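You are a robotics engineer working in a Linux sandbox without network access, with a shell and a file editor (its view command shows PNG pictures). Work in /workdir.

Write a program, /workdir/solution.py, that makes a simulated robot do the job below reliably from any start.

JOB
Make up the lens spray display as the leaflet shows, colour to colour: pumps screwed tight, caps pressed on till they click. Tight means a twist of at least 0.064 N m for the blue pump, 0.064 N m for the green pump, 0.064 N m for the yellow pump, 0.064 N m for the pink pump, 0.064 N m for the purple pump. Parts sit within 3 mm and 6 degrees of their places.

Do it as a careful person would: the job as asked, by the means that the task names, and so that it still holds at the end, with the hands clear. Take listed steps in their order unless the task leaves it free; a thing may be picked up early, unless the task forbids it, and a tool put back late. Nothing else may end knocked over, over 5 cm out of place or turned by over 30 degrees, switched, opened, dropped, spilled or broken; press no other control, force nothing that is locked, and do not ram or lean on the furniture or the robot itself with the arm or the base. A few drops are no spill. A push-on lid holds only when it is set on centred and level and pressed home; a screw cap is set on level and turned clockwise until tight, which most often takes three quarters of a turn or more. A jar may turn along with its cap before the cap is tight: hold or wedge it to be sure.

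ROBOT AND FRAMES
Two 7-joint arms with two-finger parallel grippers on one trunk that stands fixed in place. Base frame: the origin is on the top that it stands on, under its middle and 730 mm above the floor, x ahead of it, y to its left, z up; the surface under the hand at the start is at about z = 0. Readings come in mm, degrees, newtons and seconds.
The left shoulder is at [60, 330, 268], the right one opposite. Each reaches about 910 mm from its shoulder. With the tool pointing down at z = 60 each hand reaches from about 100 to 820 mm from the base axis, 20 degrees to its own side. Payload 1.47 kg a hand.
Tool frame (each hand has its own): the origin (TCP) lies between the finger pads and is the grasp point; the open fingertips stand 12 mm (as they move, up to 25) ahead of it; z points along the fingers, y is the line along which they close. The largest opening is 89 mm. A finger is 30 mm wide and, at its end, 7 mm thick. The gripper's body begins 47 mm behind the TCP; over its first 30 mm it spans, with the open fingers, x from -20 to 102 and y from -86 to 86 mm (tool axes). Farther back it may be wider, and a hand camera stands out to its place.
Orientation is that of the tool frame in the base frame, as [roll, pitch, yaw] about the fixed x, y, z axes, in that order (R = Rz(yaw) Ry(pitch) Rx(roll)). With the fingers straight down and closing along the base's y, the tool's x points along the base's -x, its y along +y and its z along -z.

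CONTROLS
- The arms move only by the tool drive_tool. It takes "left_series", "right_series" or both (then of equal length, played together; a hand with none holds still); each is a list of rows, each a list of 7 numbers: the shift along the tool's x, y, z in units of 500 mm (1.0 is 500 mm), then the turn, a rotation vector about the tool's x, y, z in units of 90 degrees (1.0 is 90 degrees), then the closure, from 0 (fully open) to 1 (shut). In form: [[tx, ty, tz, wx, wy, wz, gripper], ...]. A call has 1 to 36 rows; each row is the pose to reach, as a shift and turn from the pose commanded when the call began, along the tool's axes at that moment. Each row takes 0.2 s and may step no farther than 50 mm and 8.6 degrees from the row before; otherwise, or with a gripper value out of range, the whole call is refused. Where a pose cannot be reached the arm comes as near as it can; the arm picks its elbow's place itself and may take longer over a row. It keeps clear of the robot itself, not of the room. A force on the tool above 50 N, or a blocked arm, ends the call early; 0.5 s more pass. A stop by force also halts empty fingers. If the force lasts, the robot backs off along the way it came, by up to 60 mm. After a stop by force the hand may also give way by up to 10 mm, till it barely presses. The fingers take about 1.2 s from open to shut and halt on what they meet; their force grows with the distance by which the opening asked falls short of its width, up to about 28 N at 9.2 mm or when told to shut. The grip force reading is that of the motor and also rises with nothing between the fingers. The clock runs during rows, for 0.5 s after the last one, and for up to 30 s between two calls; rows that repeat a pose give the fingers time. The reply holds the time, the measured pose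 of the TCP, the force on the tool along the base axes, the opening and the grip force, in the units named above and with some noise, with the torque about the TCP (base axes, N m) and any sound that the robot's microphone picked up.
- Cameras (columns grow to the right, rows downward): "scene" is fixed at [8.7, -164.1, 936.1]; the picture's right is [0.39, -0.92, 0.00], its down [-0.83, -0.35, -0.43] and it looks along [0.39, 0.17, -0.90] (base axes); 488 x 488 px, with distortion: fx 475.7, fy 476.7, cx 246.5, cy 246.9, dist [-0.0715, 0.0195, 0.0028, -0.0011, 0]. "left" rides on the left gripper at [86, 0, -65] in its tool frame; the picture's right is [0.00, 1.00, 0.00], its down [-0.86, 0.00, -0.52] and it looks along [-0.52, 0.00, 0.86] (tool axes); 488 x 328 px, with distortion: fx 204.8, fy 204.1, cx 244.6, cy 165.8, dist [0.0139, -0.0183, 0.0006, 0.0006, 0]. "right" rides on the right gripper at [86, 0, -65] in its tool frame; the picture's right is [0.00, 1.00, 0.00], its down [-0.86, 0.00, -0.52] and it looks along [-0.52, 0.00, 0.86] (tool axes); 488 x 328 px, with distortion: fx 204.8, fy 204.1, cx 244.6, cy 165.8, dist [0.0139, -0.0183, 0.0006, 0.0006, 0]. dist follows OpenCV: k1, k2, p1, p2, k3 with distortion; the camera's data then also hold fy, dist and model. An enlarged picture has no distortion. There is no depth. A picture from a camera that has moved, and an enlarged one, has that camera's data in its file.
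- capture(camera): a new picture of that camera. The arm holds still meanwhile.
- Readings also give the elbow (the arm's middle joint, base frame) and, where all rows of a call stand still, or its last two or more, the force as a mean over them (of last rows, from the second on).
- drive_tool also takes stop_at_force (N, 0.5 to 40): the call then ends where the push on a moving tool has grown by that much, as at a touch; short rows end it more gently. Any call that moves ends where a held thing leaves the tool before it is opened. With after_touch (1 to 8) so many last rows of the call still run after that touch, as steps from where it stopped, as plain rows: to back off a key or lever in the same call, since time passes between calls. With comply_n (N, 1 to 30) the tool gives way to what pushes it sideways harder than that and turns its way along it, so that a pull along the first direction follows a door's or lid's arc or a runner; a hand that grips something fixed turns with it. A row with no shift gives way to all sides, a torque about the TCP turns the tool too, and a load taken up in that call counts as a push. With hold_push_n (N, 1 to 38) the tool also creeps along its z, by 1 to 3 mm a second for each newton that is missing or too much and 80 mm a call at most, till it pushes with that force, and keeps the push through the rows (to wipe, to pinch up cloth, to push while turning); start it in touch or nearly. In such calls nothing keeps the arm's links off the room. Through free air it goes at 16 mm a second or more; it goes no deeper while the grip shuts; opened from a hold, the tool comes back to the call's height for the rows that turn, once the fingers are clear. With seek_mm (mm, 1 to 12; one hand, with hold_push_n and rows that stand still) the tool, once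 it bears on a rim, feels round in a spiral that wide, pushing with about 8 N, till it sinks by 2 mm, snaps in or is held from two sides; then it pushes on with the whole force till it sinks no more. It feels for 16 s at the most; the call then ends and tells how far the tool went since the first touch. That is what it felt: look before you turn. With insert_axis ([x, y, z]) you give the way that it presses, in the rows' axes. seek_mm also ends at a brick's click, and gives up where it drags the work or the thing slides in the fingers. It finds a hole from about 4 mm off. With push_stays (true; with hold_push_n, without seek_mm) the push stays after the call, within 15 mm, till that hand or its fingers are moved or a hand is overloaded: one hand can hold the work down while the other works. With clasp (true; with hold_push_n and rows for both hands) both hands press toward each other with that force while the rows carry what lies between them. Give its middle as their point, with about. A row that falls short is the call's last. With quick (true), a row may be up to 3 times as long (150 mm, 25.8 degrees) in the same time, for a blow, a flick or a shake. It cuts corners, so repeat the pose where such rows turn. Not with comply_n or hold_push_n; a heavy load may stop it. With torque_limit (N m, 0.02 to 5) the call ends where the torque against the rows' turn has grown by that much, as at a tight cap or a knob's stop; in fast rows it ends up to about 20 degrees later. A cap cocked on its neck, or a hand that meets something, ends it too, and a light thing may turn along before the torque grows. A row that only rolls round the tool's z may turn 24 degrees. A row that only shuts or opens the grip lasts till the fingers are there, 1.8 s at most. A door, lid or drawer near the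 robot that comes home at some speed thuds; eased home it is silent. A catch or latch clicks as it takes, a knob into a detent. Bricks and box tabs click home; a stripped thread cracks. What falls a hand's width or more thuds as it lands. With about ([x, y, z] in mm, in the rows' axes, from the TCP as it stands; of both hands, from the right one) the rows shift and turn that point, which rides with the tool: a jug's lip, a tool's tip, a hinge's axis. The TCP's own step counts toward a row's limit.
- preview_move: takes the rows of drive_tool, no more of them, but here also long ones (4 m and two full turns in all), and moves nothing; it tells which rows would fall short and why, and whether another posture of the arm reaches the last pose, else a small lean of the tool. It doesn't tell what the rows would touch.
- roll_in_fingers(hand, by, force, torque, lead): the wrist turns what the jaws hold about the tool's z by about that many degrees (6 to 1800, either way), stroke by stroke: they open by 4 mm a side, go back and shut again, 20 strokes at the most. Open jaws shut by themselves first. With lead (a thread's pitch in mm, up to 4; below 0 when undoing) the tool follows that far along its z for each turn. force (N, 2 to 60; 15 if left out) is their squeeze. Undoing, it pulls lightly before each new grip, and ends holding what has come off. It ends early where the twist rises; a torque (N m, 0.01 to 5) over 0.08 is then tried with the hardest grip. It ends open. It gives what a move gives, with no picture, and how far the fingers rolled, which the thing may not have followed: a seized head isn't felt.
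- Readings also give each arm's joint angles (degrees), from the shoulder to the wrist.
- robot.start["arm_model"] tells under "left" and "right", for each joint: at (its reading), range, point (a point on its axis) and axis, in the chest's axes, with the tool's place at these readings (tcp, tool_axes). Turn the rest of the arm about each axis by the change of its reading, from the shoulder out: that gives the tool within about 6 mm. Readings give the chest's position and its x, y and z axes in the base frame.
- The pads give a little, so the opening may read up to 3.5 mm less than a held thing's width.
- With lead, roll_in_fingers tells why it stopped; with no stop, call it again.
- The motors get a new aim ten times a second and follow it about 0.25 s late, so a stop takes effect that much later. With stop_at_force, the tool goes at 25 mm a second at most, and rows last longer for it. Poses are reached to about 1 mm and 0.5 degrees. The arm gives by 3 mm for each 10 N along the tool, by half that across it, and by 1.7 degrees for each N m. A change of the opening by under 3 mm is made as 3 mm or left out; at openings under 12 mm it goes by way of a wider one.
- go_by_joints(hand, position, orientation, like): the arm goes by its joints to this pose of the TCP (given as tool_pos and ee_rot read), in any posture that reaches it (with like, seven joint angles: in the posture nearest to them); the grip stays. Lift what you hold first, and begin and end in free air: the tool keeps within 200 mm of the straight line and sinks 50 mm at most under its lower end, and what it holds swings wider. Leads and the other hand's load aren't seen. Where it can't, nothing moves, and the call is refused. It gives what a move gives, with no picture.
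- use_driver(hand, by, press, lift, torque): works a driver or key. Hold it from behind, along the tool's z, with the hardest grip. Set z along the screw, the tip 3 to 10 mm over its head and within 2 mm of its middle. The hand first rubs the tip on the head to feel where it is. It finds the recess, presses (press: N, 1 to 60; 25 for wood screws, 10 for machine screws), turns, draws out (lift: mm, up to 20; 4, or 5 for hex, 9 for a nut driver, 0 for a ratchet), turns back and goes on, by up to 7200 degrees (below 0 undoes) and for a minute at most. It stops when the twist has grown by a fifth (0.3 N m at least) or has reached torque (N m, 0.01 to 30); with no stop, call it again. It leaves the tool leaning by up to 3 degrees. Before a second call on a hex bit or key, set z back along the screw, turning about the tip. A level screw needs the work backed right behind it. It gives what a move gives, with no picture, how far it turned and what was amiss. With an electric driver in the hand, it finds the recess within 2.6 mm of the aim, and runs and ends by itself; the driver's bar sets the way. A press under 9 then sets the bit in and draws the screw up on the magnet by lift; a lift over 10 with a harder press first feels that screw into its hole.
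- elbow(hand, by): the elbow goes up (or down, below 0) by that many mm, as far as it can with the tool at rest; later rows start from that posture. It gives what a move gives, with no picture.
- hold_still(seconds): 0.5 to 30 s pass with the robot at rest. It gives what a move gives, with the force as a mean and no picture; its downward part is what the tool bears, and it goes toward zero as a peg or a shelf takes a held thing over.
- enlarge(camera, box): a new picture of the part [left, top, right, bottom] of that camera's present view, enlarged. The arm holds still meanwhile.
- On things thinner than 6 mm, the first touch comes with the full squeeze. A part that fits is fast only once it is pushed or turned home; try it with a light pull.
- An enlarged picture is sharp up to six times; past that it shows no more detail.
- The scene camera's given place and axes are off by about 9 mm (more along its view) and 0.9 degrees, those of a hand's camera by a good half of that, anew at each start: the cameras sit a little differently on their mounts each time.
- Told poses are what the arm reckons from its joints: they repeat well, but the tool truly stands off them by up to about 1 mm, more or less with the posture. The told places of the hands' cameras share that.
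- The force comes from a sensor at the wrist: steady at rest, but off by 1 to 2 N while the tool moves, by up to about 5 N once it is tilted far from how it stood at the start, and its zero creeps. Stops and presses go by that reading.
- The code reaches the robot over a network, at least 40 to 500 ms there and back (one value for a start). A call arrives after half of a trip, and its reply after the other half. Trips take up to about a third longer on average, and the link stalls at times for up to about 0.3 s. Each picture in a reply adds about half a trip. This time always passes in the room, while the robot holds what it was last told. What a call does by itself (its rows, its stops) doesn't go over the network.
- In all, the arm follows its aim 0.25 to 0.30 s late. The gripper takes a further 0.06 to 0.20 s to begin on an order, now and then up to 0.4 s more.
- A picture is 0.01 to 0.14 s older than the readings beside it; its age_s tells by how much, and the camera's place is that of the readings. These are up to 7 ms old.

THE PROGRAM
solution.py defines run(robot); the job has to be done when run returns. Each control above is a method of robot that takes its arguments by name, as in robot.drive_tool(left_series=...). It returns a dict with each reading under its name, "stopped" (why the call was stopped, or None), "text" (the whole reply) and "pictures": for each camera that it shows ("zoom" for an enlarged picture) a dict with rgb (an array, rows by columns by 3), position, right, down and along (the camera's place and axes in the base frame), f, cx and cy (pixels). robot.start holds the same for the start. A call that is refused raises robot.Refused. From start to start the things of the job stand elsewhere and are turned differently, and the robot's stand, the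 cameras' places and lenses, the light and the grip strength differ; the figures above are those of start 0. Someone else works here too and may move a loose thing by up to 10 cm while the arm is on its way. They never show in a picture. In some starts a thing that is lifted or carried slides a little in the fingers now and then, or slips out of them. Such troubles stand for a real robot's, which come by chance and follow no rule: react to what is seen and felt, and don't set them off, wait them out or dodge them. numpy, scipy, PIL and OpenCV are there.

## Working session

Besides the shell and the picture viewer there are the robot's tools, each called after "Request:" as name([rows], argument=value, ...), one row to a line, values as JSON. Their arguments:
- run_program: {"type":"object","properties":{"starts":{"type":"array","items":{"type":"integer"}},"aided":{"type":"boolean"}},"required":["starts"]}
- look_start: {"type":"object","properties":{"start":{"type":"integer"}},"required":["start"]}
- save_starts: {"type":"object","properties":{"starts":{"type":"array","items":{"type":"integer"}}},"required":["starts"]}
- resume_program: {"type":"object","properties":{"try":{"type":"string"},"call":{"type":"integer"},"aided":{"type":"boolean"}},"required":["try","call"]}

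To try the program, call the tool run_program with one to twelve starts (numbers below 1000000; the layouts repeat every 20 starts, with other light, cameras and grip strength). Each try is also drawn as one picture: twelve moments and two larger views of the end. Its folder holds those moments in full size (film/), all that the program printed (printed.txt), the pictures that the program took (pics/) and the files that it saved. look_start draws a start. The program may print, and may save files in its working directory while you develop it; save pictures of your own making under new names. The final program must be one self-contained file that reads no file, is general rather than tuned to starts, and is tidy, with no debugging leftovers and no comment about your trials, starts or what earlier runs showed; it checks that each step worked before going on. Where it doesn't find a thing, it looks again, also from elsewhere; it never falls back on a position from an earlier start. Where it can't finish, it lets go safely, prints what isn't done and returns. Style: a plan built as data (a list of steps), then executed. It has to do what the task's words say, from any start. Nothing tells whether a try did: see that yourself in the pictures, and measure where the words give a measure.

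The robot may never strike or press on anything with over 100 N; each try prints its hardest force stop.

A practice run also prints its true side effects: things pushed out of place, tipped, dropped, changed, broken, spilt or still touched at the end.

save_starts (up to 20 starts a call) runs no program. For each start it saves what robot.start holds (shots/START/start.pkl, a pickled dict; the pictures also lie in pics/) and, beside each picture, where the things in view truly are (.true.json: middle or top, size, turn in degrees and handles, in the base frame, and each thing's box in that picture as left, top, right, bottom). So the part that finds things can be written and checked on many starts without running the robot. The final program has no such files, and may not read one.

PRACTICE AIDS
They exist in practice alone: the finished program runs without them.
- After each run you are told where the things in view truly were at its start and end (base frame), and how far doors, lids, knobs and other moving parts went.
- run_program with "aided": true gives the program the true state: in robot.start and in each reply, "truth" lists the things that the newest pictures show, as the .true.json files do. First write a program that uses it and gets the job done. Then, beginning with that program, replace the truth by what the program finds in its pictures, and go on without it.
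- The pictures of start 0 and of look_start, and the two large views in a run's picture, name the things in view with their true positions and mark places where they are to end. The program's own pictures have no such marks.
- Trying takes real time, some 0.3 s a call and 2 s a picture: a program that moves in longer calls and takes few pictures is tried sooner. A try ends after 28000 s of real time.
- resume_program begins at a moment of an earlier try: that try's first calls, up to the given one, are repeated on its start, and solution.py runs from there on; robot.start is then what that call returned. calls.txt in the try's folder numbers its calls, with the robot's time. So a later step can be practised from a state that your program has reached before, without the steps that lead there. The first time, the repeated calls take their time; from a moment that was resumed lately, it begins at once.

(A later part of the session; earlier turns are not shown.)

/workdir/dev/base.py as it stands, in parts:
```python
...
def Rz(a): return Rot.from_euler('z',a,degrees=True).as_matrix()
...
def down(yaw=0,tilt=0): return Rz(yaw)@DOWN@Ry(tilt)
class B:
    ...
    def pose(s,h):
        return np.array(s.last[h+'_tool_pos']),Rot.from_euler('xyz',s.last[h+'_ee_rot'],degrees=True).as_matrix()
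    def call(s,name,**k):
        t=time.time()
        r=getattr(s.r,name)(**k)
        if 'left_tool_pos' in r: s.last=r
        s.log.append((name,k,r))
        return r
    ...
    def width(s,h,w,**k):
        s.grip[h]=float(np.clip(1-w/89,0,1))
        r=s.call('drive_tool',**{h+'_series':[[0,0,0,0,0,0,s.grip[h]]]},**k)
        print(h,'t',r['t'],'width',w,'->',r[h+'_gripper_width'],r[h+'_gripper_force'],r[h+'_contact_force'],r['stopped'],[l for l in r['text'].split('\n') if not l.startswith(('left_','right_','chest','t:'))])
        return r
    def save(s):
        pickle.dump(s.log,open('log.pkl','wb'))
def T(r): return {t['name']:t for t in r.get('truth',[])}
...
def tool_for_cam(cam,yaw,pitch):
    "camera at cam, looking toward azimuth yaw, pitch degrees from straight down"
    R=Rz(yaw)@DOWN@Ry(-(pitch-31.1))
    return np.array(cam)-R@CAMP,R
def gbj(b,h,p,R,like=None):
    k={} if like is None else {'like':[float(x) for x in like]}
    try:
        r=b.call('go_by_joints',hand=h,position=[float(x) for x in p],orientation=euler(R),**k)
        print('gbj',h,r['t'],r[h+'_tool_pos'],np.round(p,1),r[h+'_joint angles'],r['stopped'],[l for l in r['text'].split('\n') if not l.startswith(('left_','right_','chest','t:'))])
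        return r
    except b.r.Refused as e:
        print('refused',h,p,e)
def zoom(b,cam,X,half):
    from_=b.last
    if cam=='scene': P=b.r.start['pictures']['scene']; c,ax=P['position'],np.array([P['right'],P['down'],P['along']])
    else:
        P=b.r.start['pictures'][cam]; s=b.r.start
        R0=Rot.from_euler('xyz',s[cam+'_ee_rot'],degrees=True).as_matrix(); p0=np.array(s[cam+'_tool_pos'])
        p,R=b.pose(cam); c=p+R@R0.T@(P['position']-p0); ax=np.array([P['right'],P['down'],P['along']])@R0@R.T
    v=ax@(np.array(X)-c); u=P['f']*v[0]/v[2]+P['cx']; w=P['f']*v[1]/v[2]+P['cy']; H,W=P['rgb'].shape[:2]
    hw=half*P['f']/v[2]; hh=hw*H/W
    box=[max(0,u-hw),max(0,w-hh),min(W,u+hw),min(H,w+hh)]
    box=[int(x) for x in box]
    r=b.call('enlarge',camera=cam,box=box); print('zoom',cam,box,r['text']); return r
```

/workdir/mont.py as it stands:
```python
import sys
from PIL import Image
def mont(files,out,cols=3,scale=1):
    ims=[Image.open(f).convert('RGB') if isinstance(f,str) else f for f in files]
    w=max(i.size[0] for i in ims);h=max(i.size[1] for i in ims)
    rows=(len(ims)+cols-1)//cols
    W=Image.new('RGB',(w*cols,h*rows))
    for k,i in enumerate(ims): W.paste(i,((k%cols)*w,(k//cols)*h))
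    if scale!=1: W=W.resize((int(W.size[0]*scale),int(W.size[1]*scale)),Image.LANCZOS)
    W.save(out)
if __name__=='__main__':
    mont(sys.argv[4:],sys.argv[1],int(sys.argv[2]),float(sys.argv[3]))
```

```bash
cd /workdir; d=$(ls -d runs/* | tail -1); cat $d/printed.txt; ls $d/pics/*.png; python3 mont.py pics/a.png 3 1 $(ls $d/pics/*.png | tail -n +4)
```

```text
right t 1.8 -> [ 329.3 -100.1  299.5] err [-0.7 -0.1 -0.5] [ 0.2 -0.1  0. ] w 88.8 gf 0.0 F [0.0, 0.1, 0.4] M [-0.01, -0.01, 0.0] None ["right joints allow a turn about the tool's z of: [320.0, -110.0]"]
gbj left 7.3 [329.7, 119.8, 369.9] [330.  119.9 370.1] [-15.4, -42.3, 11.4, 145.1, 65.5, 90.7, 74.1] None []
zoom left [117, 112, 373, 284] 1.90 times; it has an f, cx and cy of its own
zoom left [162, 110, 328, 222] 2.92 times; it has an f, cx and cy of its own
right t 12.2 -> [330.1 -99.8 299.7] err [ 0.1  0.2 -0.3] [ 0.1 -0.1  0. ] w 88.8 gf 0.0 F [-0.2, -0.2, -0.1] M [0.02, -0.04, 0.0] None ["right joints allow a turn about the tool's z of: [230.0, -200.0]"]
zoom left [116, 112, 372, 284] 1.90 times; it has an f, cx and cy of its own
right t 13.8 width 89 -> 88.8 0.1 [-0.2, -0.1, 0.0] None ["right joints allow a turn about the tool's z of: [230.0, -200.0]"]
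zoom left [174, 119, 314, 213] 3.47 times; it has an f, cx and cy of its own
right t 15.9 width 60 -> 59.9 0.1 [-0.2, -0.3, 0.0] None ["right joints allow a turn about the tool's z of: [230.0, -200.0]"]
zoom left [174, 119, 314, 213] 3.47 times; it has an f, cx and cy of its own
right t 18.1 width 40 -> 40.0 0.0 [-0.3, -0.2, 0.0] None ["right joints allow a turn about the tool's z of: [230.0, -200.0]"]
zoom left [174, 119, 314, 213] 3.47 times; it has an f, cx and cy of its own
right t 20.1 width 28 -> 28.0 0.2 [-0.2, -0.2, 0.0] None ["right joints allow a turn about the tool's z of: [230.0, -200.0]"]
zoom left [174, 119, 314, 213] 3.47 times; it has an f, cx and cy of its own
right t 22.3 width 15 -> 14.8 0.0 [-0.2, -0.2, 0.0] None ["right joints allow a turn about the tool's z of: [230.0, -200.0]"]
zoom left [174, 119, 314, 213] 3.47 times; it has an f, cx and cy of its own
right t 24.7 width 0 -> 0.0 21.3 [-0.1, -0.1, -0.1] None ["right joints allow a turn about the tool's z of: [230.0, -200.0]"]
zoom left [174, 119, 314, 213] 3.47 times; it has an f, cx and cy of its own
right t 27.4 width 89 -> 88.8 0.1 [-0.2, -0.1, 0.1] None ["right joints allow a turn about the tool's z of: [230.0, -200.0]"]
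gbj left 29.2 [238.4, 146.8, 321.7] [238.6 147.2 322.1] [7.4, -21.9, 4.4, 130.0, 33.5, 109.8, 41.3] None []
right t 32.1 -> [ 329.7 -330.7  299.4] err [-0.3 -0.7 -0.6] [ 0.1 -0.  -0.1] w 88.8 gf 0.0 F [-0.1, 0.1, 0.1] M [-0.01, -0.02, 0.0] None ["right joints allow a turn about the tool's z of: [360.0, -180.0]"]
gbj left 34.3 [342.1, 29.4, 403.2] [342.3  30.  403.4] [25.6, 15.3, 8.9, 72.1, 22.7, 123.8, 42.4] None []
runs/004_start2/pics/000_left.png
runs/004_start2/pics/000_right.png
runs/004_start2/pics/000_scene.png
runs/004_start2/pics/004_left.png
runs/004_start2/pics/005_zoom.png
runs/004_start2/pics/006_zoom.png
runs/004_start2/pics/008_zoom.png
runs/004_start2/pics/011_zoom.png
runs/004_start2/pics/013_zoom.png
runs/004_start2/pics/016_zoom.png
runs/004_start2/pics/018_zoom.png
runs/004_start2/pics/020_zoom.png
runs/004_start2/pics/023_zoom.png
runs/004_start2/pics/026_left.png
runs/004_start2/pics/030_left.png
```

View /workdir/pics/a.png

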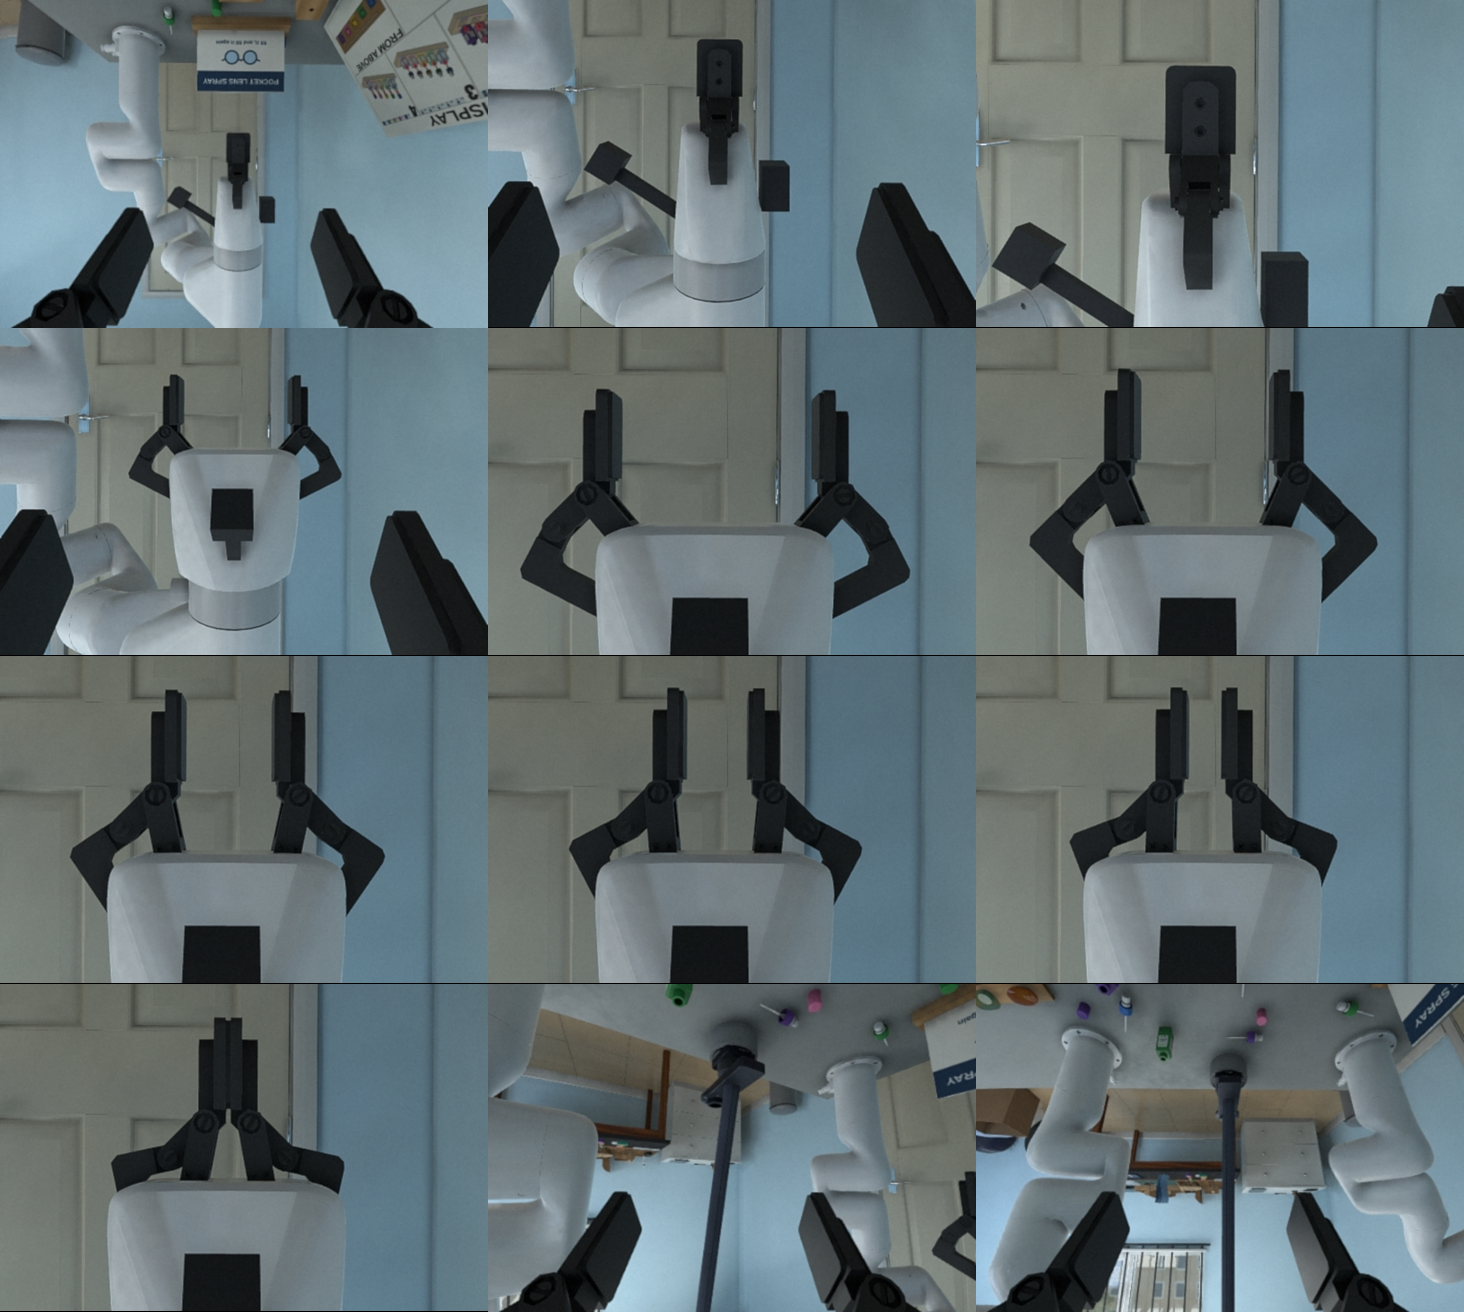

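```bash
cd /workdir; cat > dev/rect.py <<'E'
import numpy as np,cv2,pickle
from scipy.spatial.transform import Rotation as Rot
def proj(P,X):
    X=np.asarray(X,float);v=(X-P['position'])@np.array([P['right'],P['down'],P['along']]).T
    x=v[...,0]/v[...,2];y=v[...,1]/v[...,2]
    if 'dist' in P:
        k1,k2,p1,p2,k3=P['dist'];r2=x*x+y*y;k=1+k1*r2+k2*r2*r2
        x,y=x*k+2*p1*x*y+p2*(r2+2*x*x),y*k+p1*(r2+2*y*y)+2*p2*x*y
    return np.stack([P['f']*x+P['cx'],P.get('fy',P['f'])*y+P['cy']],-1)
def rect(P,o,a,b,ra,rb,s=3,grid=10,gain=1.5):
    A,Bb=np.meshgrid(np.arange(ra[0],ra[1],1/s),np.arange(rb[0],rb[1],1/s))
    uv=proj(P,np.array(o)+A[...,None]*np.array(a)+Bb[...,None]*np.array(b)).astype(np.float32)
    im=cv2.remap(P['rgb'],uv[...,0],uv[...,1],cv2.INTER_CUBIC)
    im=np.clip(255*(im/255.)**(1/gain),0,255).astype(np.uint8)
    ov=im.copy()
    for v in range(int(np.ceil(ra[0]/grid))*grid,int(ra[1]),grid):
        x=int(round((v-ra[0])*s));cv2.line(ov,(x,0),(x,im.shape[0]),(255,0,0) if v%(5*grid)==0 else (255,255,0),1)
    for v in range(int(np.ceil(rb[0]/grid))*grid,int(rb[1]),grid):
        x=int(round((v-rb[0])*s));cv2.line(ov,(0,x),(im.shape[1],x),(255,0,0) if v%(5*grid)==0 else (255,255,0),1)
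    im=cv2.addWeighted(im,.7,ov,.3,0)
    for v in range(int(np.ceil(ra[0]/grid/5))*grid*5,int(ra[1]),grid*5): cv2.putText(im,str(v),(int((v-ra[0])*s),12),0,.45,(255,255,255),1)
    for v in range(int(np.ceil(rb[0]/grid/5))*grid*5,int(rb[1]),grid*5): cv2.putText(im,str(v),(0,int((v-rb[0])*s)),0,.45,(255,255,255),1)
    return im
def pics(d):
    out=[];last=None
    for n,k,r in pickle.load(open(d+'/log.pkl','rb')):
        if 'left_tool_pos' in r: last=r
        for c,P in r.get('pictures',{}).items(): out.append((k.get('camera'),P,last,r))
    return out
def pose(r,h): return np.array(r[h+'_tool_pos']),Rot.from_euler('xyz',r[h+'_ee_rot'],degrees=True).as_matrix()
E
cat > /tmp/a.py <<'E'
import sys;sys.path.insert(0,'dev');sys.path.insert(0,'.')
from rect import *;from mont import mont;from PIL import Image
L=pics('runs/004_start2');ims=[]
c,P,r,_=L[1];p,R=pose(r,'right');ims.append(rect(P,p,R[:,0],-R[:,2],(-80,120),(-40,200),2.4))
c,P,r,_=L[3];p,R=pose(r,'right');ims.append(rect(P,p,R[:,1],-R[:,2],(-100,100),(-40,200),2.4))
c,P,r,_=L[6];p,R=pose(r,'right');ims.append(rect(P,p,R[:,1],-R[:,2],(-80,80),(-40,110),3))
c,P,r,_=L[10];ims.append(rect(P,[0,0,0],[1,0,0],[0,0,-1],(-160,160),(-380,40),1.4))
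c,P,r,_=L[11];ims.append(rect(P,[0,0,0],[0,1,0],[0,0,-1],(-160,160),(-380,40),1.4))
c,P,r,_=L[11];ims.append(rect(P,[60,0,0],[0,1,0],[0,0,-1],(150,470),(-380,40),1.4))
mont([Image.fromarray(i) for i in ims],'pics/a.png')
E
python3 /tmp/a.py
```

```text
(no output)
```

View /workdir/pics/a.png

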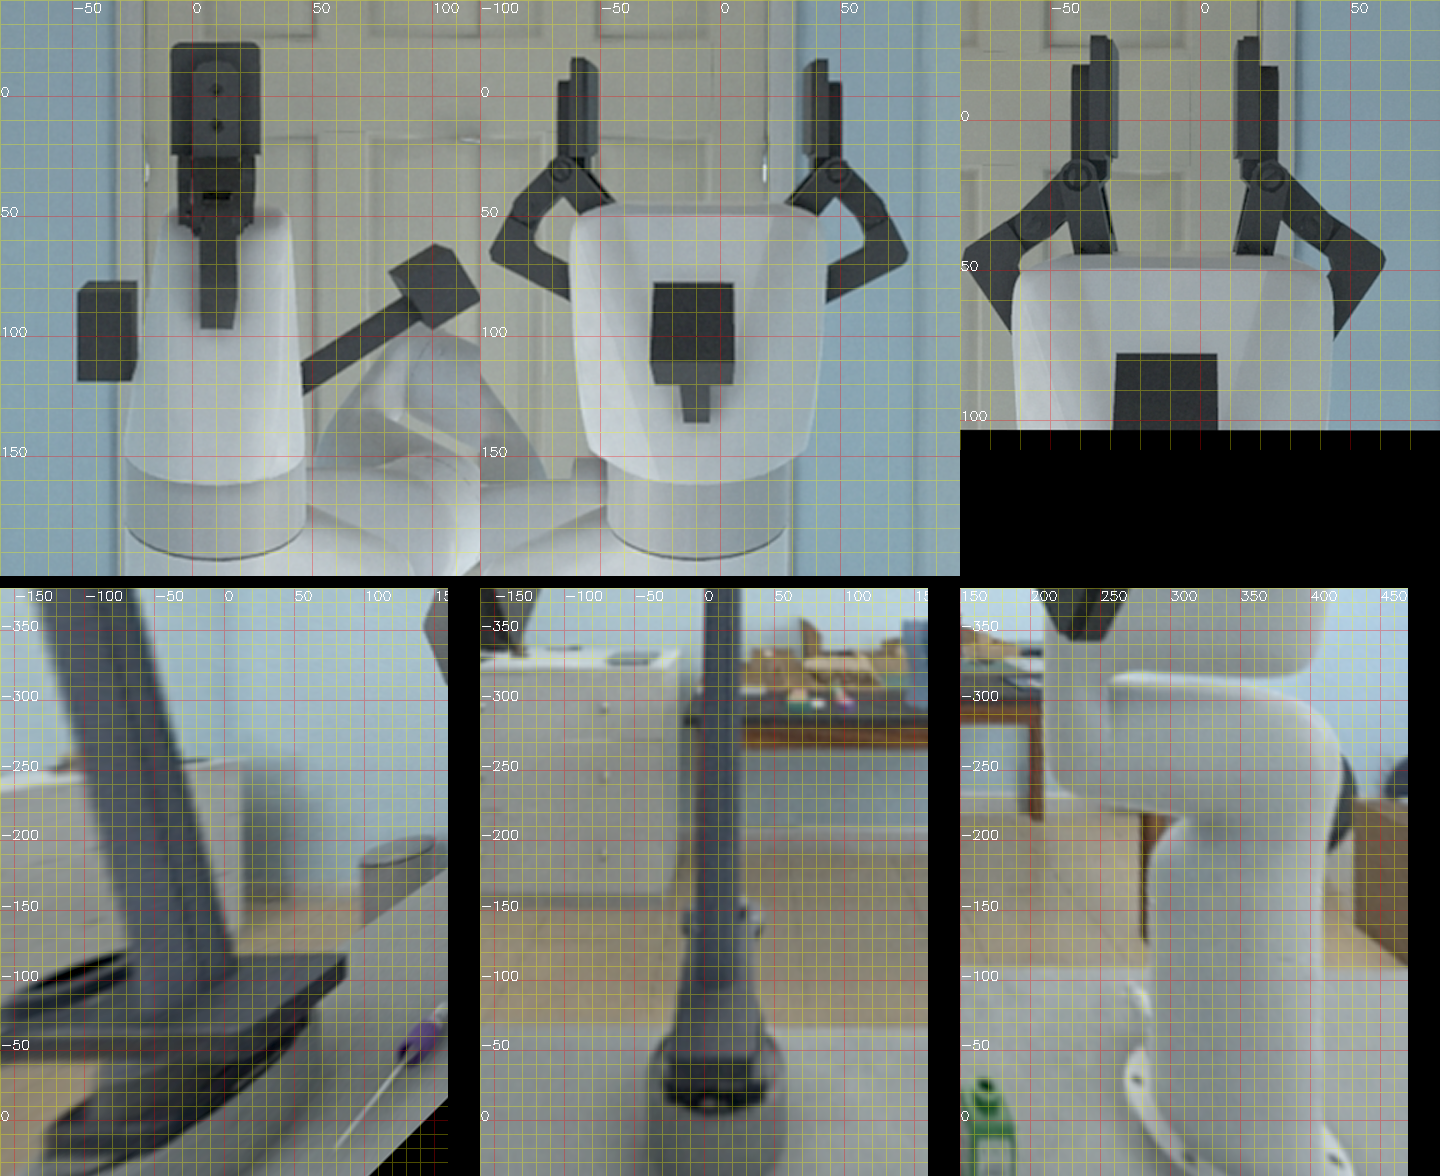

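```bash
cd /workdir; cat > dev/e1.py <<'E'
def look(b,h,X,dist,yaw,pitch,half,off=12):
    # the target lies off degrees above the picture's middle
    d=Rz(yaw)@np.array([np.sin(np.radians(pitch)),0,-np.cos(np.radians(pitch))])
    p,R=tool_for_cam(np.array(X)-dist*d,yaw,pitch+off)
    if gbj(b,h,p,R): zoom(b,h,X,half)
def run(robot):
    b=B(robot); t=T(robot.start); X=np.array(t['counter block']['centre'])+[0,0,14]
    for h,s in (('left',1),('right',-1)):
        o='right' if h=='left' else 'left'
        gbj(b,o,[300,-s*380,350],down(0))
        for yaw,pitch in ((0,10),(-s*80,20),(s*80,20),(170*s,15),(0,40),(-s*40,0)):
            look(b,h,X,300,yaw,pitch,170)
        gbj(b,h,[250,s*20,150],down(0))
        b.call('capture',camera=h)
        for w in (89,28,0):
            b.width(h,w)
            p,R=b.pose(h)
            if w==89:
                zoom(b,h,p+R@[0,48,-3],40); zoom(b,h,p+R@[0,-48,-3],40)
            else: zoom(b,h,p+R@[0,0,10],45)
        b.width(h,89)
        if h=='left':
            for n,yaws in (('yellow pump',(-90,0)),('yellow cap',(-90,0)),('purple bottle',(-147+180,-147+90,-147+135))):
                for yaw in yaws:
                    look(b,h,t[n]['centre'],240,yaw,15 if yaw==yaws[0] else 55,62 if 'cap' not in n else 45)
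        gbj(b,h,[300,s*380,350],down(0))
    b.save()
E
cat dev/base.py dev/e1.py > solution.py
```

```text
(no output)
```

Request:
run_program(starts=[2], aided=true)

```text
start 2: the program ran to its end; ended at 103 s after 60 calls; force stops 0; side effects: none; picture: runs/005_start2/film.png
truly, at the start (base frame, mm): counter block middle [330.0, -30.0, 14.0], turned -90.0 degrees; blue bottle middle [401.0, 178.0, 39.0], turned 44.0 degrees; green bottle middle [108.0, 142.0, 39.0], turned -178.0 degrees; yellow bottle middle [348.0, 221.0, 39.0], turned -76.0 degrees; pink bottle middle [445.0, 262.0, 39.0], turned 110.0 degrees; purple bottle middle [246.0, 195.0, 39.0], turned -147.0 degrees; header card middle [330.0, -253.0, 83.0], turned 0.0 degrees; blue pump middle [156.0, 211.0, 12.0], turned -24.0 degrees; blue cap middle [436.0, -311.0, 12.0], turned 51.0 degrees; green pump middle [171.0, -241.0, 12.0], turned 77.0 degrees; green cap middle [281.0, -195.0, 12.0], turned 25.0 degrees; yellow pump middle [234.0, -15.0, 12.0], turned 3.0 degrees; yellow cap middle [243.0, 59.0, 12.0], turned -6.0 degrees; pink pump middle [410.0, 94.0, 12.0], turned -69.0 degrees; pink cap middle [154.0, -59.0, 12.0], turned 90.0 degrees; purple pump middle [106.0, -30.0, 12.0], turned -89.0 degrees
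truly, at the end (base frame, mm): counter block middle [330.0, -30.0, 14.0], turned -90.0 degrees; blue bottle middle [401.0, 178.0, 39.0], turned 44.0 degrees; green bottle middle [108.0, 142.0, 39.0], turned -178.0 degrees; yellow bottle middle [348.0, 221.0, 39.0], turned -76.0 degrees; pink bottle middle [445.0, 262.0, 39.0], turned 110.0 degrees; purple bottle middle [246.0, 195.0, 39.0], turned -147.0 degrees; header card middle [330.0, -253.0, 83.0], turned 0.0 degrees; blue pump middle [156.0, 211.0, 12.0], turned -24.0 degrees; blue cap middle [436.0, -311.0, 12.0], turned 51.0 degrees; green pump middle [171.0, -241.0, 12.0], turned 77.0 degrees; green cap middle [281.0, -195.0, 12.0], turned 25.0 degrees; yellow pump middle [234.0, -15.0, 12.0], turned 3.0 degrees; yellow cap middle [243.0, 59.0, 12.0], turned -6.0 degrees; pink pump middle [410.0, 94.0, 12.0], turned -69.0 degrees; pink cap middle [154.0, -59.0, 12.0], turned 90.0 degrees; purple pump middle [106.0, -30.0, 12.0], turned -89.0 degrees
 269.49 174.43] it found no way there; nothing moved
refused left [159.12 213.47 174.43] it found no way there; nothing moved
gbj left 64.6 [299.7, 379.9, 349.8] [300 380 350] [47.3, -58.9, -30.3, 131.9, -26.1, 101.9, -155.0] None []
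gbj left 65.7 [299.7, 379.8, 350.0] [300 380 350] [47.4, -58.9, -30.3, 131.9, -26.2, 101.9, -155.1] None []
gbj right 67.9 [352.8, -29.5, 245.3] [352.5 -30.  245.7] [55.0, -5.0, -12.0, 118.5, 5.2, 73.2, -138.5] None []
zoom right [125, 41, 363, 202] 2.02 times; it has an f, cx and cy of its own
gbj right 74.1 [327.1, -45.2, 246.5] [327.3 -45.4 246.3] [-46.2, -66.2, 61.9, 125.7, 55.1, 96.3, 100.2] None []
zoom right [125, 42, 363, 202] 2.04 times; it has an f, cx and cy of its own
gbj right 78.6 [327.5, -14.7, 245.7] [327.3 -14.6 246.3] [68.4, -11.4, -17.2, 125.5, -4.4, 66.1, -46.5] None []
zoom right [125, 42, 363, 202] 2.04 times; it has an f, cx and cy of its own
gbj right 81.7 [326.1, -31.0, 247.0] [326.6 -30.6 246.8] [-1.3, -24.0, 45.3, 130.8, 16.2, 64.0, 25.0] None []
zoom right [124, 41, 362, 201] 2.04 times; it has an f, cx and cy of its own
gbj right 85.5 [240.5, -29.8, 227.3] [240.7 -30.  227.8] [90.5, -30.9, -18.2, 146.9, -34.1, 61.2, -89.4] None []
zoom right [125, 42, 363, 202] 2.04 times; it has an f, cx and cy of its own
gbj right 89.0 [375.9, 8.9, 238.2] [376.    8.6 238.4] [-9.0, 30.1, 69.5, 94.6, -20.8, 93.2, -155.4] None []
zoom right [124, 42, 362, 202] 2.04 times; it has an f, cx and cy of its own
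gbj right 91.6 [250.0, -20.3, 149.7] [250 -20 150] [39.8, -15.0, 18.5, 145.5, 6.3, 48.8, -126.6] None []
right t 93.1 width 89 -> 88.8 0.1 [-0.1, -0.3, 0.4] None ["right joints allow a turn about the tool's z of: [340.0, -50.0]"]
zoom right [260, 197, 429, 311] 2.82 times; it has an f, cx and cy of its own
zoom right [57, 197, 226, 311] 2.81 times; it has an f, cx and cy of its own
right t 96.0 width 28 -> 27.7 0.2 [0.0, -0.3, 0.3] None ["right joints allow a turn about the tool's z of: [340.0, -50.0]"]
zoom right [158, 175, 328, 289] 2.87 times; it has an f, cx and cy of its own
right t 98.1 width 0 -> 0.0 21.1 [-0.1, -0.3, 0.4] None ["right joints allow a turn about the tool's z of: [340.0, -50.0]"]
zoom right [158, 175, 328, 289] 2.87 times; it has an f, cx and cy of its own
right t 100.9 width 89 -> 88.8 0.1 [-0.1, -0.3, 0.4] None ["right joints allow a turn about the tool's z of: [340.0, -50.0]"]
gbj right 103.1 [300.0, -380.1, 350.3] [ 300 -380  350] [47.2, -59.3, -30.2, 132.1, -26.2, 101.6, -155.4] None []
```

```bash
cd /workdir; d=$(ls -d runs/* | tail -1); grep -v '^zoom' $d/printed.txt | cut -c1-150 | grep -c refus; python3 mont.py pics/a.png 4 .8 $(ls $d/pics/*.png | tail -n +4 | head -20)
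```

```text
2
```

View /workdir/pics/a.png

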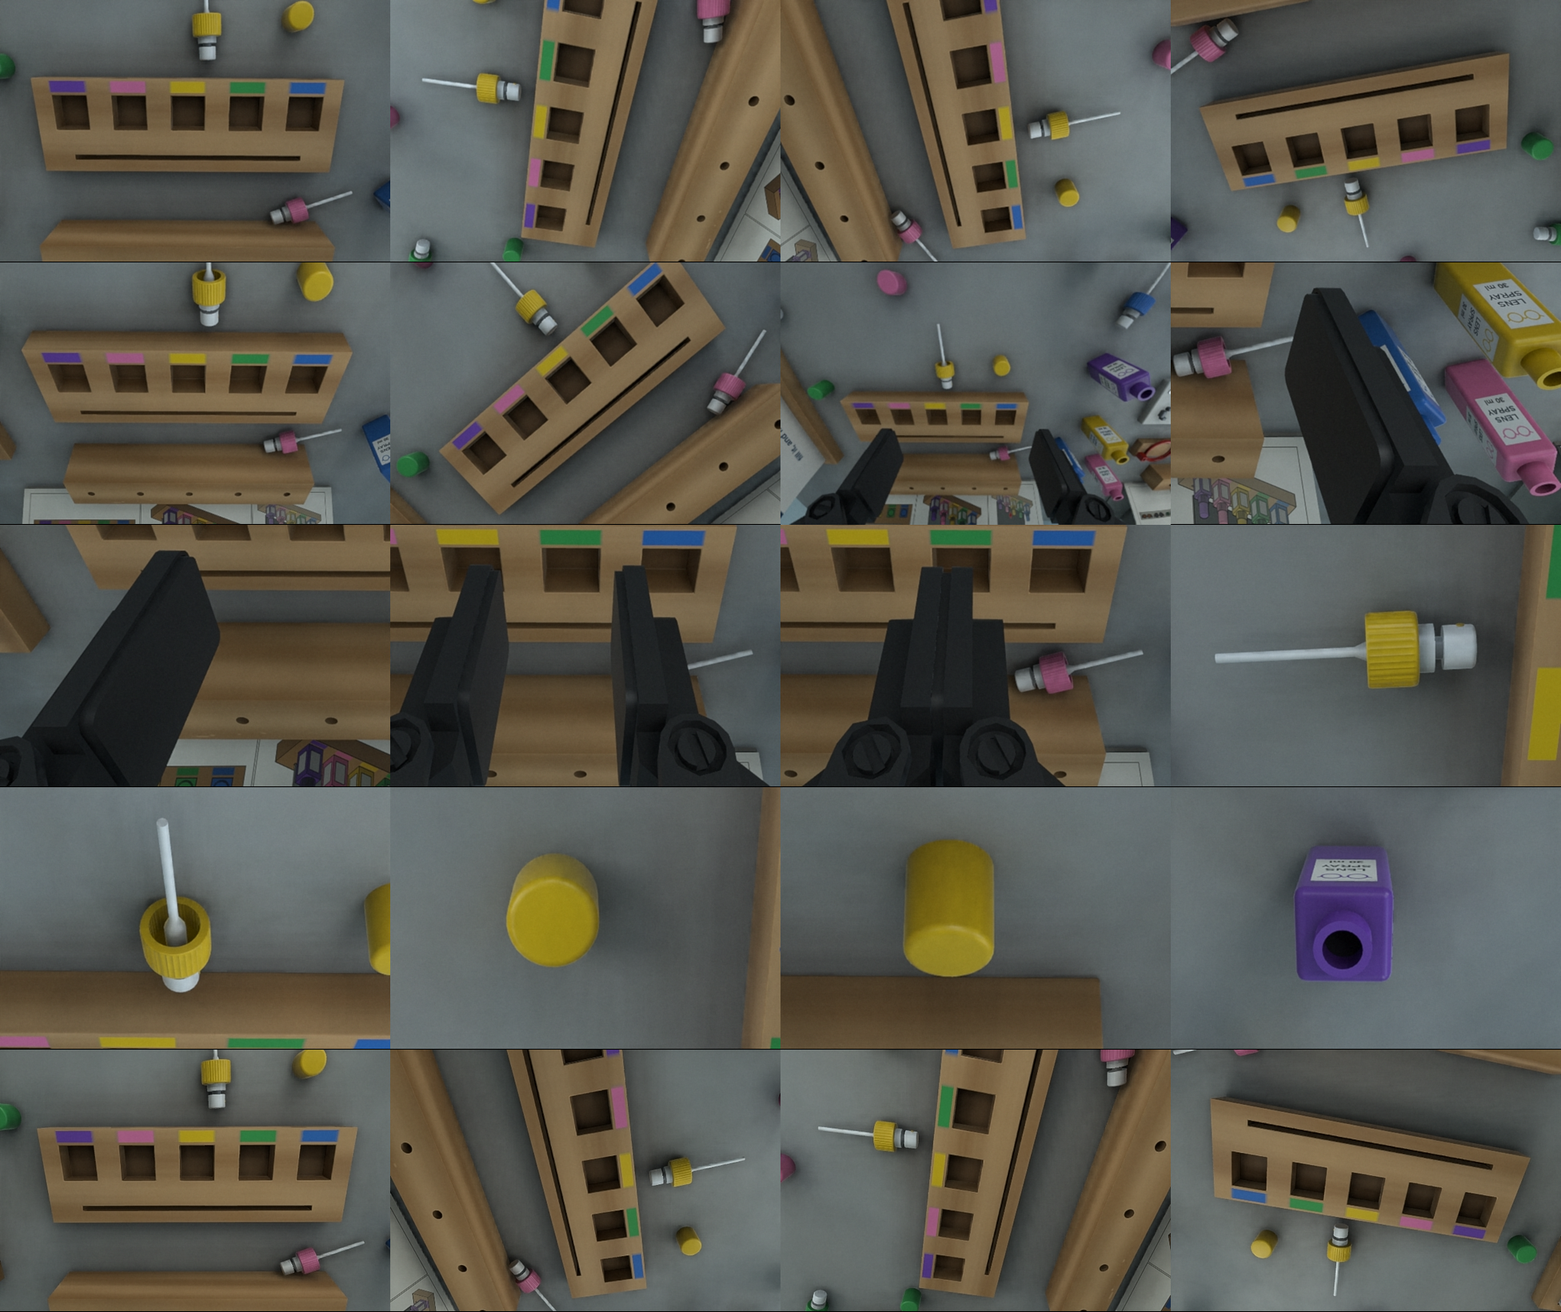

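```bash
cd /workdir; cat > /tmp/a.py <<'E'
import sys;sys.path.insert(0,'dev');sys.path.insert(0,'.')
from rect import *;from mont import mont;from PIL import Image
from scipy.optimize import least_squares
np.set_printoptions(precision=2,suppress=True,linewidth=200)
L=pics('runs/005_start2')
HU=[105,66,25,165,135]
def cor(P,r,h,x):
    p,R=pose(r,h);Q=dict(P);D=R@Rot.from_rotvec(x[3:6],degrees=True).as_matrix()@R.T
    Q['position']=P['position']+R@x[:3]
    for k in('right','down','along'):Q[k]=D@P[k]
    return Q
cal={}
for h,idx in (('left',range(6)),('right',range(16,22))):
    obs=[]
    for i in idx:
        c,P,r,_=L[i];hsv=cv2.cvtColor(P['rgb'],cv2.COLOR_RGB2HSV).astype(int)
        for k,hu in enumerate(HU):
            m=((abs((hsv[...,0]-hu+90)%180-90)<(6 if k==2 else 12))&(hsv[...,1]>(170 if k==2 else 70))).astype(np.uint8)
            n,lab,st,cen=cv2.connectedComponentsWithStats(m)
            e=proj(P,[297,70-50*k,28]);j=[j for j in range(1,n) if st[j,4]>150 and np.linalg.norm(cen[j]-e)<30 and st[j,1]>0 and st[j,1]+st[j,3]<327]
            if j: obs.append((i,k,cen[j[0]]))
    def f(x):
        return np.concatenate([proj(cor(L[i][1],L[i][2],h,x),[x[6]+np.sin(np.radians(x[8]))*x[9]*(2-k),x[7]+x[9]*(2-k),28])-u for i,k,u in obs])
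    s=least_squares(f,[0]*6+[297,-30,0,50],loss='soft_l1');print(h,s.x,len(obs),np.std(s.fun));cal[h]=s.x
pickle.dump(cal,open('/tmp/cal.pkl','wb'))
C=lambda i:cor(L[i][1],L[i][2],L[i][0],cal[L[i][0]])
a=rect(C(0),[330,-30,28],[0,1,0],[1,0,0],(-140,140),(-50,50),5.5,gain=1.8)
b=rect(C(3),[330,-30,28],[0,1,0],[1,0,0],(-140,140),(-50,50),5.5,gain=1.8)
c=rect(C(11),[234,-15,11.5],[1,0,0],[0,-1,0],(-55,50),(-20,20),14,grid=2,gain=1.5)
mont([Image.fromarray(i) for i in (a,b,c)],'pics/a.png',1)
E
python3 /tmp/a.py
```

```text
left [  8.43   7.36 -16.71  -0.13  -0.98  -0.19 294.   -30.01   0.23  53.15] 27 0.25005772349353544
right [  6.78   0.75 -15.66   0.14  -1.11   0.28 294.01 -29.37   0.18  54.38] 27 0.26058062764891177
```

View /workdir/pics/a.png

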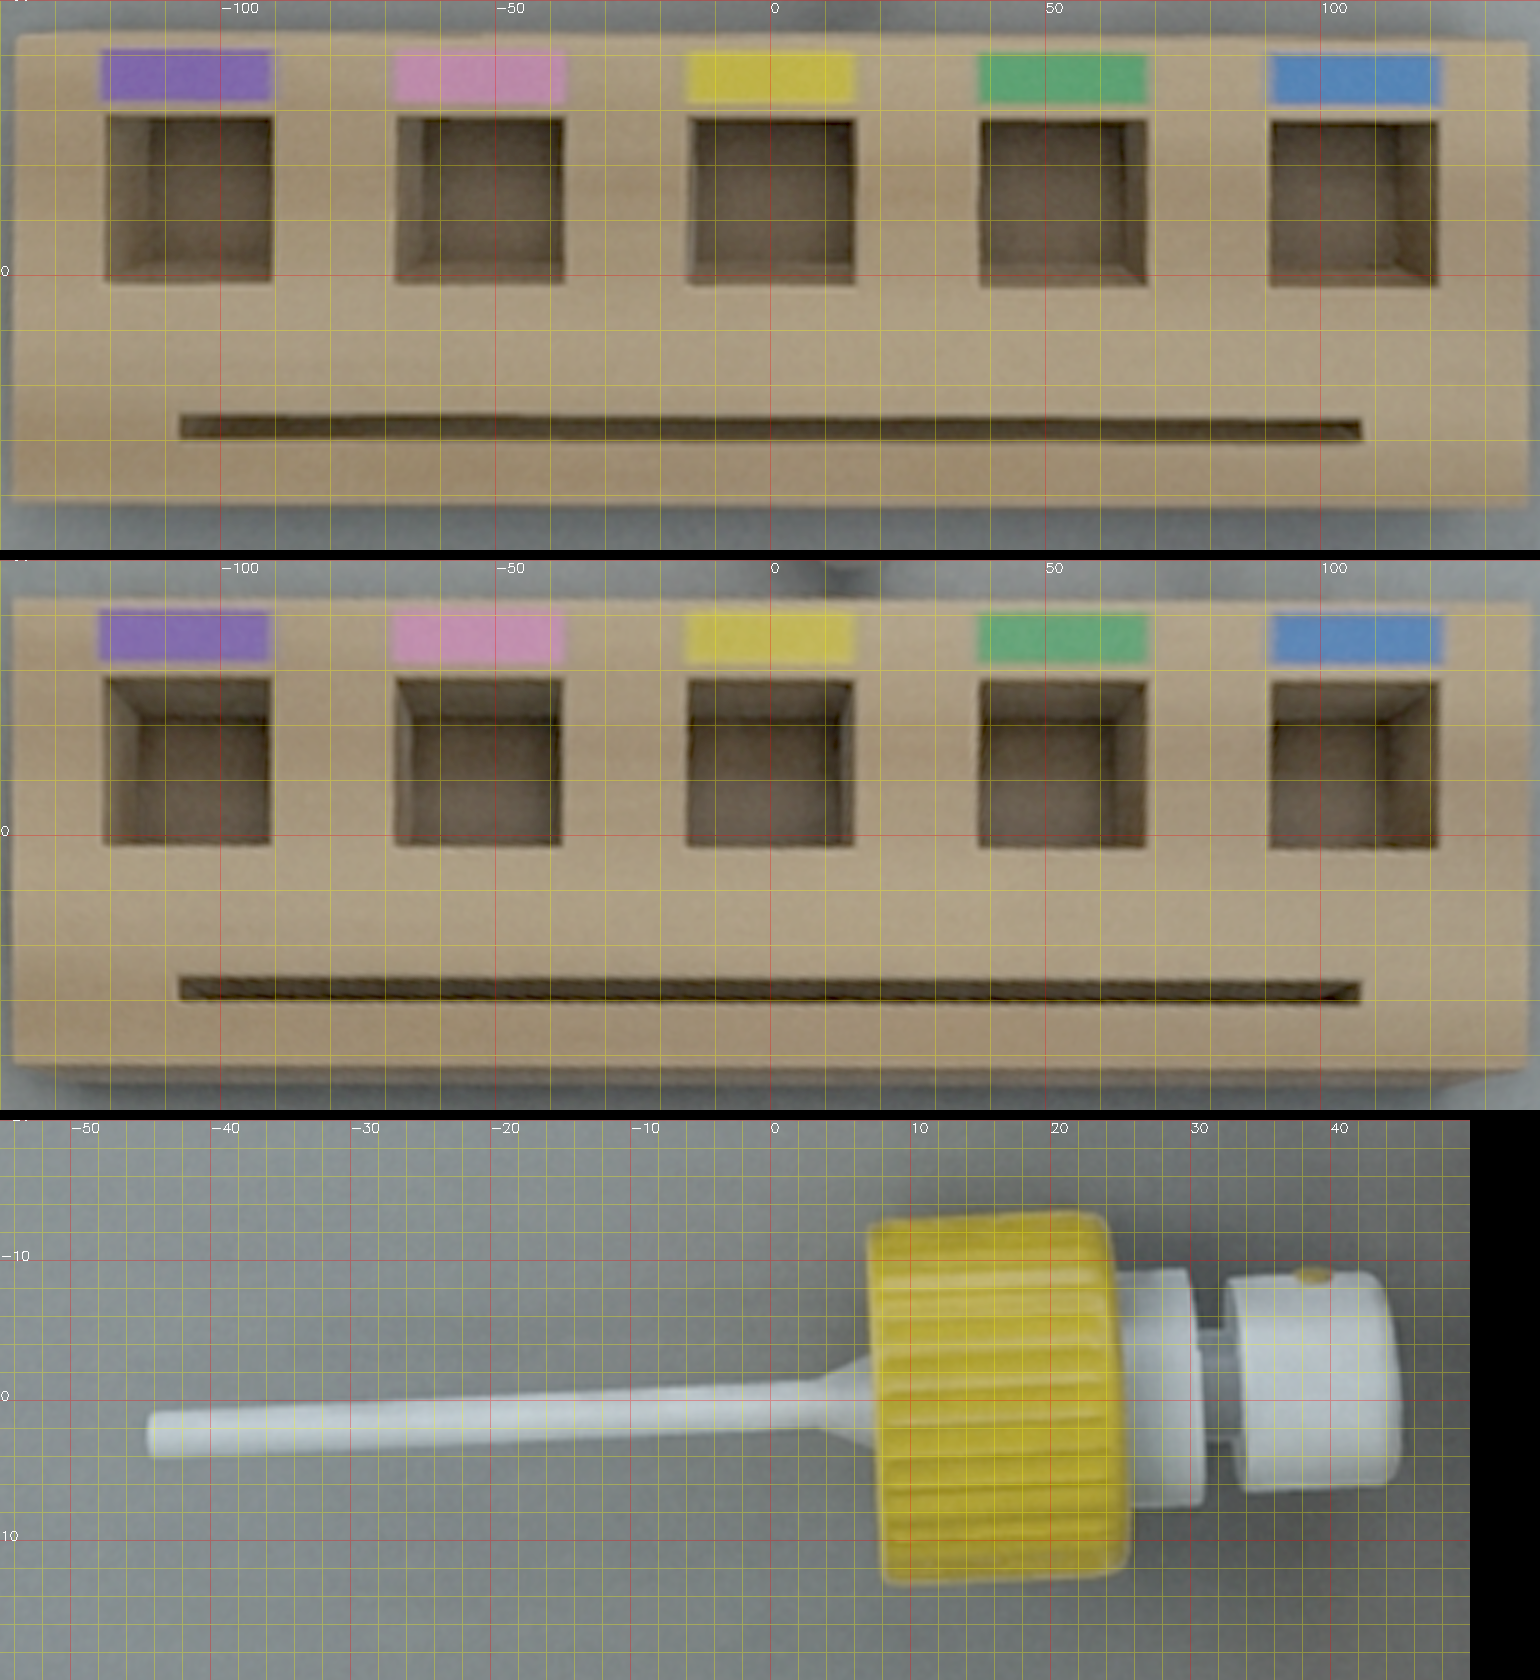

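```bash
cd /workdir; cat > /tmp/b.py <<'E'
import sys;sys.path.insert(0,'dev');sys.path.insert(0,'.')
from rect import *;from mont import mont;from PIL import Image
from scipy.optimize import least_squares
from scipy.ndimage import map_coordinates,gaussian_filter1d
np.set_printoptions(precision=2,suppress=True,linewidth=200)
L=pics('runs/005_start2')
def cor(P,r,h,x):
    p,R=pose(r,h);Q=dict(P);D=R@Rot.from_rotvec(x[3:6],degrees=True).as_matrix()@R.T
    Q['position']=P['position']+R@x[:3]
    for k in('right','down','along'):Q[k]=D@P[k]
    return Q
def rectpts(cx,cy,a,b,na,nb):
    P=[];T=[]
    for s in(-1,1):
        for t in np.linspace(-.75,.75,na): P.append([cx+t*a,cy+s*b]);T.append([1,0])
        for t in np.linspace(-.6,.6,nb): P.append([cx+s*a,cy+t*b]);T.append([0,1])
    return np.array(P),np.array(T)
# block frame: x along the row, y toward slot
def model(d):
    pa,pb,py,sa,sb,sy,ta,tb,ty,pitch=d
    parts=[rectpts(pitch*k,py,pa,pb,5,5) for k in range(-2,3)]+[rectpts(0,sy,sa,sb,20,1)]+[rectpts(pitch*k,ty,ta,tb,4,1) for k in range(-2,3)]
    P=np.vstack([p for p,t in parts]);T=np.vstack([t for p,t in parts])
    return np.c_[P,np.full(len(P),28.)],np.c_[T,np.zeros(len(P))]
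def world(P,b):
    R=Rot.from_euler('z',b[2],degrees=True).as_matrix();return P@R.T+[b[0],b[1],0]
cal={}
for h,idx,x0 in (('left',range(6),[0,7,-2,-.13,-.98,-.19]),('right',range(16,22),[-2,.7,3,.14,-1.1,.28])):
    x=np.array(x0+[330,-30,-90]+[14.3,14.3,-12,101,2.1,26.5,14.5,4.5,-33.5,50])
    for it,rng in enumerate((7,5,3,2,2,2)):
        obs=[]
        P,T=model(x[9:])
        for i in idx:
            Q=cor(L[i][1],L[i][2],h,x);u=proj(Q,world(P,x[6:9]));t=proj(Q,world(P+T,x[6:9]))-u;n=np.c_[-t[:,1],t[:,0]];n/=np.linalg.norm(n,axis=1)[:,None]
            s=np.arange(-rng-2,rng+2.01,.25);S=u[:,None]+s[None,:,None]*n[:,None]
            v=np.stack([map_coordinates(Q['rgb'][...,c].astype(float),[S[...,1],S[...,0]],order=1) for c in range(3)],-1)
            g=np.linalg.norm(gaussian_filter1d(v,2.5,axis=1,order=1),axis=2)[:,8:-8];k=g.argmax(1)
            ok=(k>0)&(k<g.shape[1]-1)&(u[:,0]>8)&(u[:,0]<480)&(u[:,1]>8)&(u[:,1]<320);k=np.clip(k,1,g.shape[1]-2);r=np.arange(len(k))
            off=s[8:-8][k]+.25*.5*(g[r,k-1]-g[r,k+1])/(g[r,k-1]-2*g[r,k]+g[r,k+1]-1e-9)
            obs.append((i,ok,u+off[:,None]*n,n))
        def f(y):
            P,T=model(y[9:]);W=world(P,y[6:9])
            return np.concatenate([((proj(cor(L[i][1],L[i][2],h,y),W)-u)*n).sum(1)[ok] for i,ok,u,n in obs]+[(y[-1:]-50)*100,(y[9:]-x[9:])*(100 if it<2 else 0),[(y[11]+12)*100]])
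        s=least_squares(f,x,loss='soft_l1',f_scale=.3);x=s.x
    print(h,x[:9],x[9:],np.median(abs(s.fun)));cal[h]=x
    for i,ok,u,n in obs:
        W=world(model(x[9:])[0],x[6:9])
        s=least_squares(lambda y:((proj(cor(L[i][1],L[i][2],h,x),W+y)-u)*n).sum(1)[ok],[0,0,0],loss='soft_l1',f_scale=.3);print('  view',i,s.x,np.median(abs(s.fun)))
pickle.dump(cal,open('/tmp/cal.pkl','wb'))
C=lambda i:cor(L[i][1],L[i][2],L[i][0],cal[L[i][0]])
a=rect(C(0),[330,-30,28],[0,1,0],[1,0,0],(-140,0),(-45,45),8,grid=2,gain=1.8)
c=rect(C(11),[234,-15,11.5],[1,0,0],[0,-1,0],(-50,50),(-16,16),12,grid=2,gain=1.5)
mont([Image.fromarray(i) for i in (a,c)],'pics/a.png',1)
E
python3 /tmp/b.py
```

```text
left [  0.66   6.95  -0.33  -0.06  -0.63  -0.41 329.44 -29.97 -90.02] [ 14.51  14.46 -12.   101.5    2.2   27.04  14.41   5.66 -32.13  50.  ] 0.14881726574798154
  view 0 [-0.    0.16 -0.17] 0.0992154115682006
  view 1 [ 0.07 -0.27 -0.2 ] 0.12509317729834285
  view 2 [ 0.01  0.37 -0.26] 0.08224734518616138
  view 3 [ 0.19 -0.12  0.41] 0.08520799066890822
  view 4 [ 0.09 -0.1   0.02] 0.12022924637980345
  view 5 [-0.17 -0.02 -0.14] 0.11381535380716053
right [ -2.59   0.88   7.1    0.17  -0.86   0.32 330.26 -29.32 -90.2 ] [ 14.59  14.54 -12.   101.64   0.    24.75  14.48   6.72 -33.27  50.  ] 0.15544312532168225
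  view 16 [ 0.01 -0.06  0.16] 0.14521427628742317
  view 17 [-0.02  0.16 -0.36] 0.07351350163722384
  view 18 [ 0.01 -0.01 -0.25] 0.12160523116731213
  view 19 [ 0.03 -0.1   0.04] 0.09826654538255047
  view 20 [-0.36 -0.1   0.21] 0.10311387312082335
  view 21 [ 0.13  0.18 -0.11] 0.1391623760993303
```

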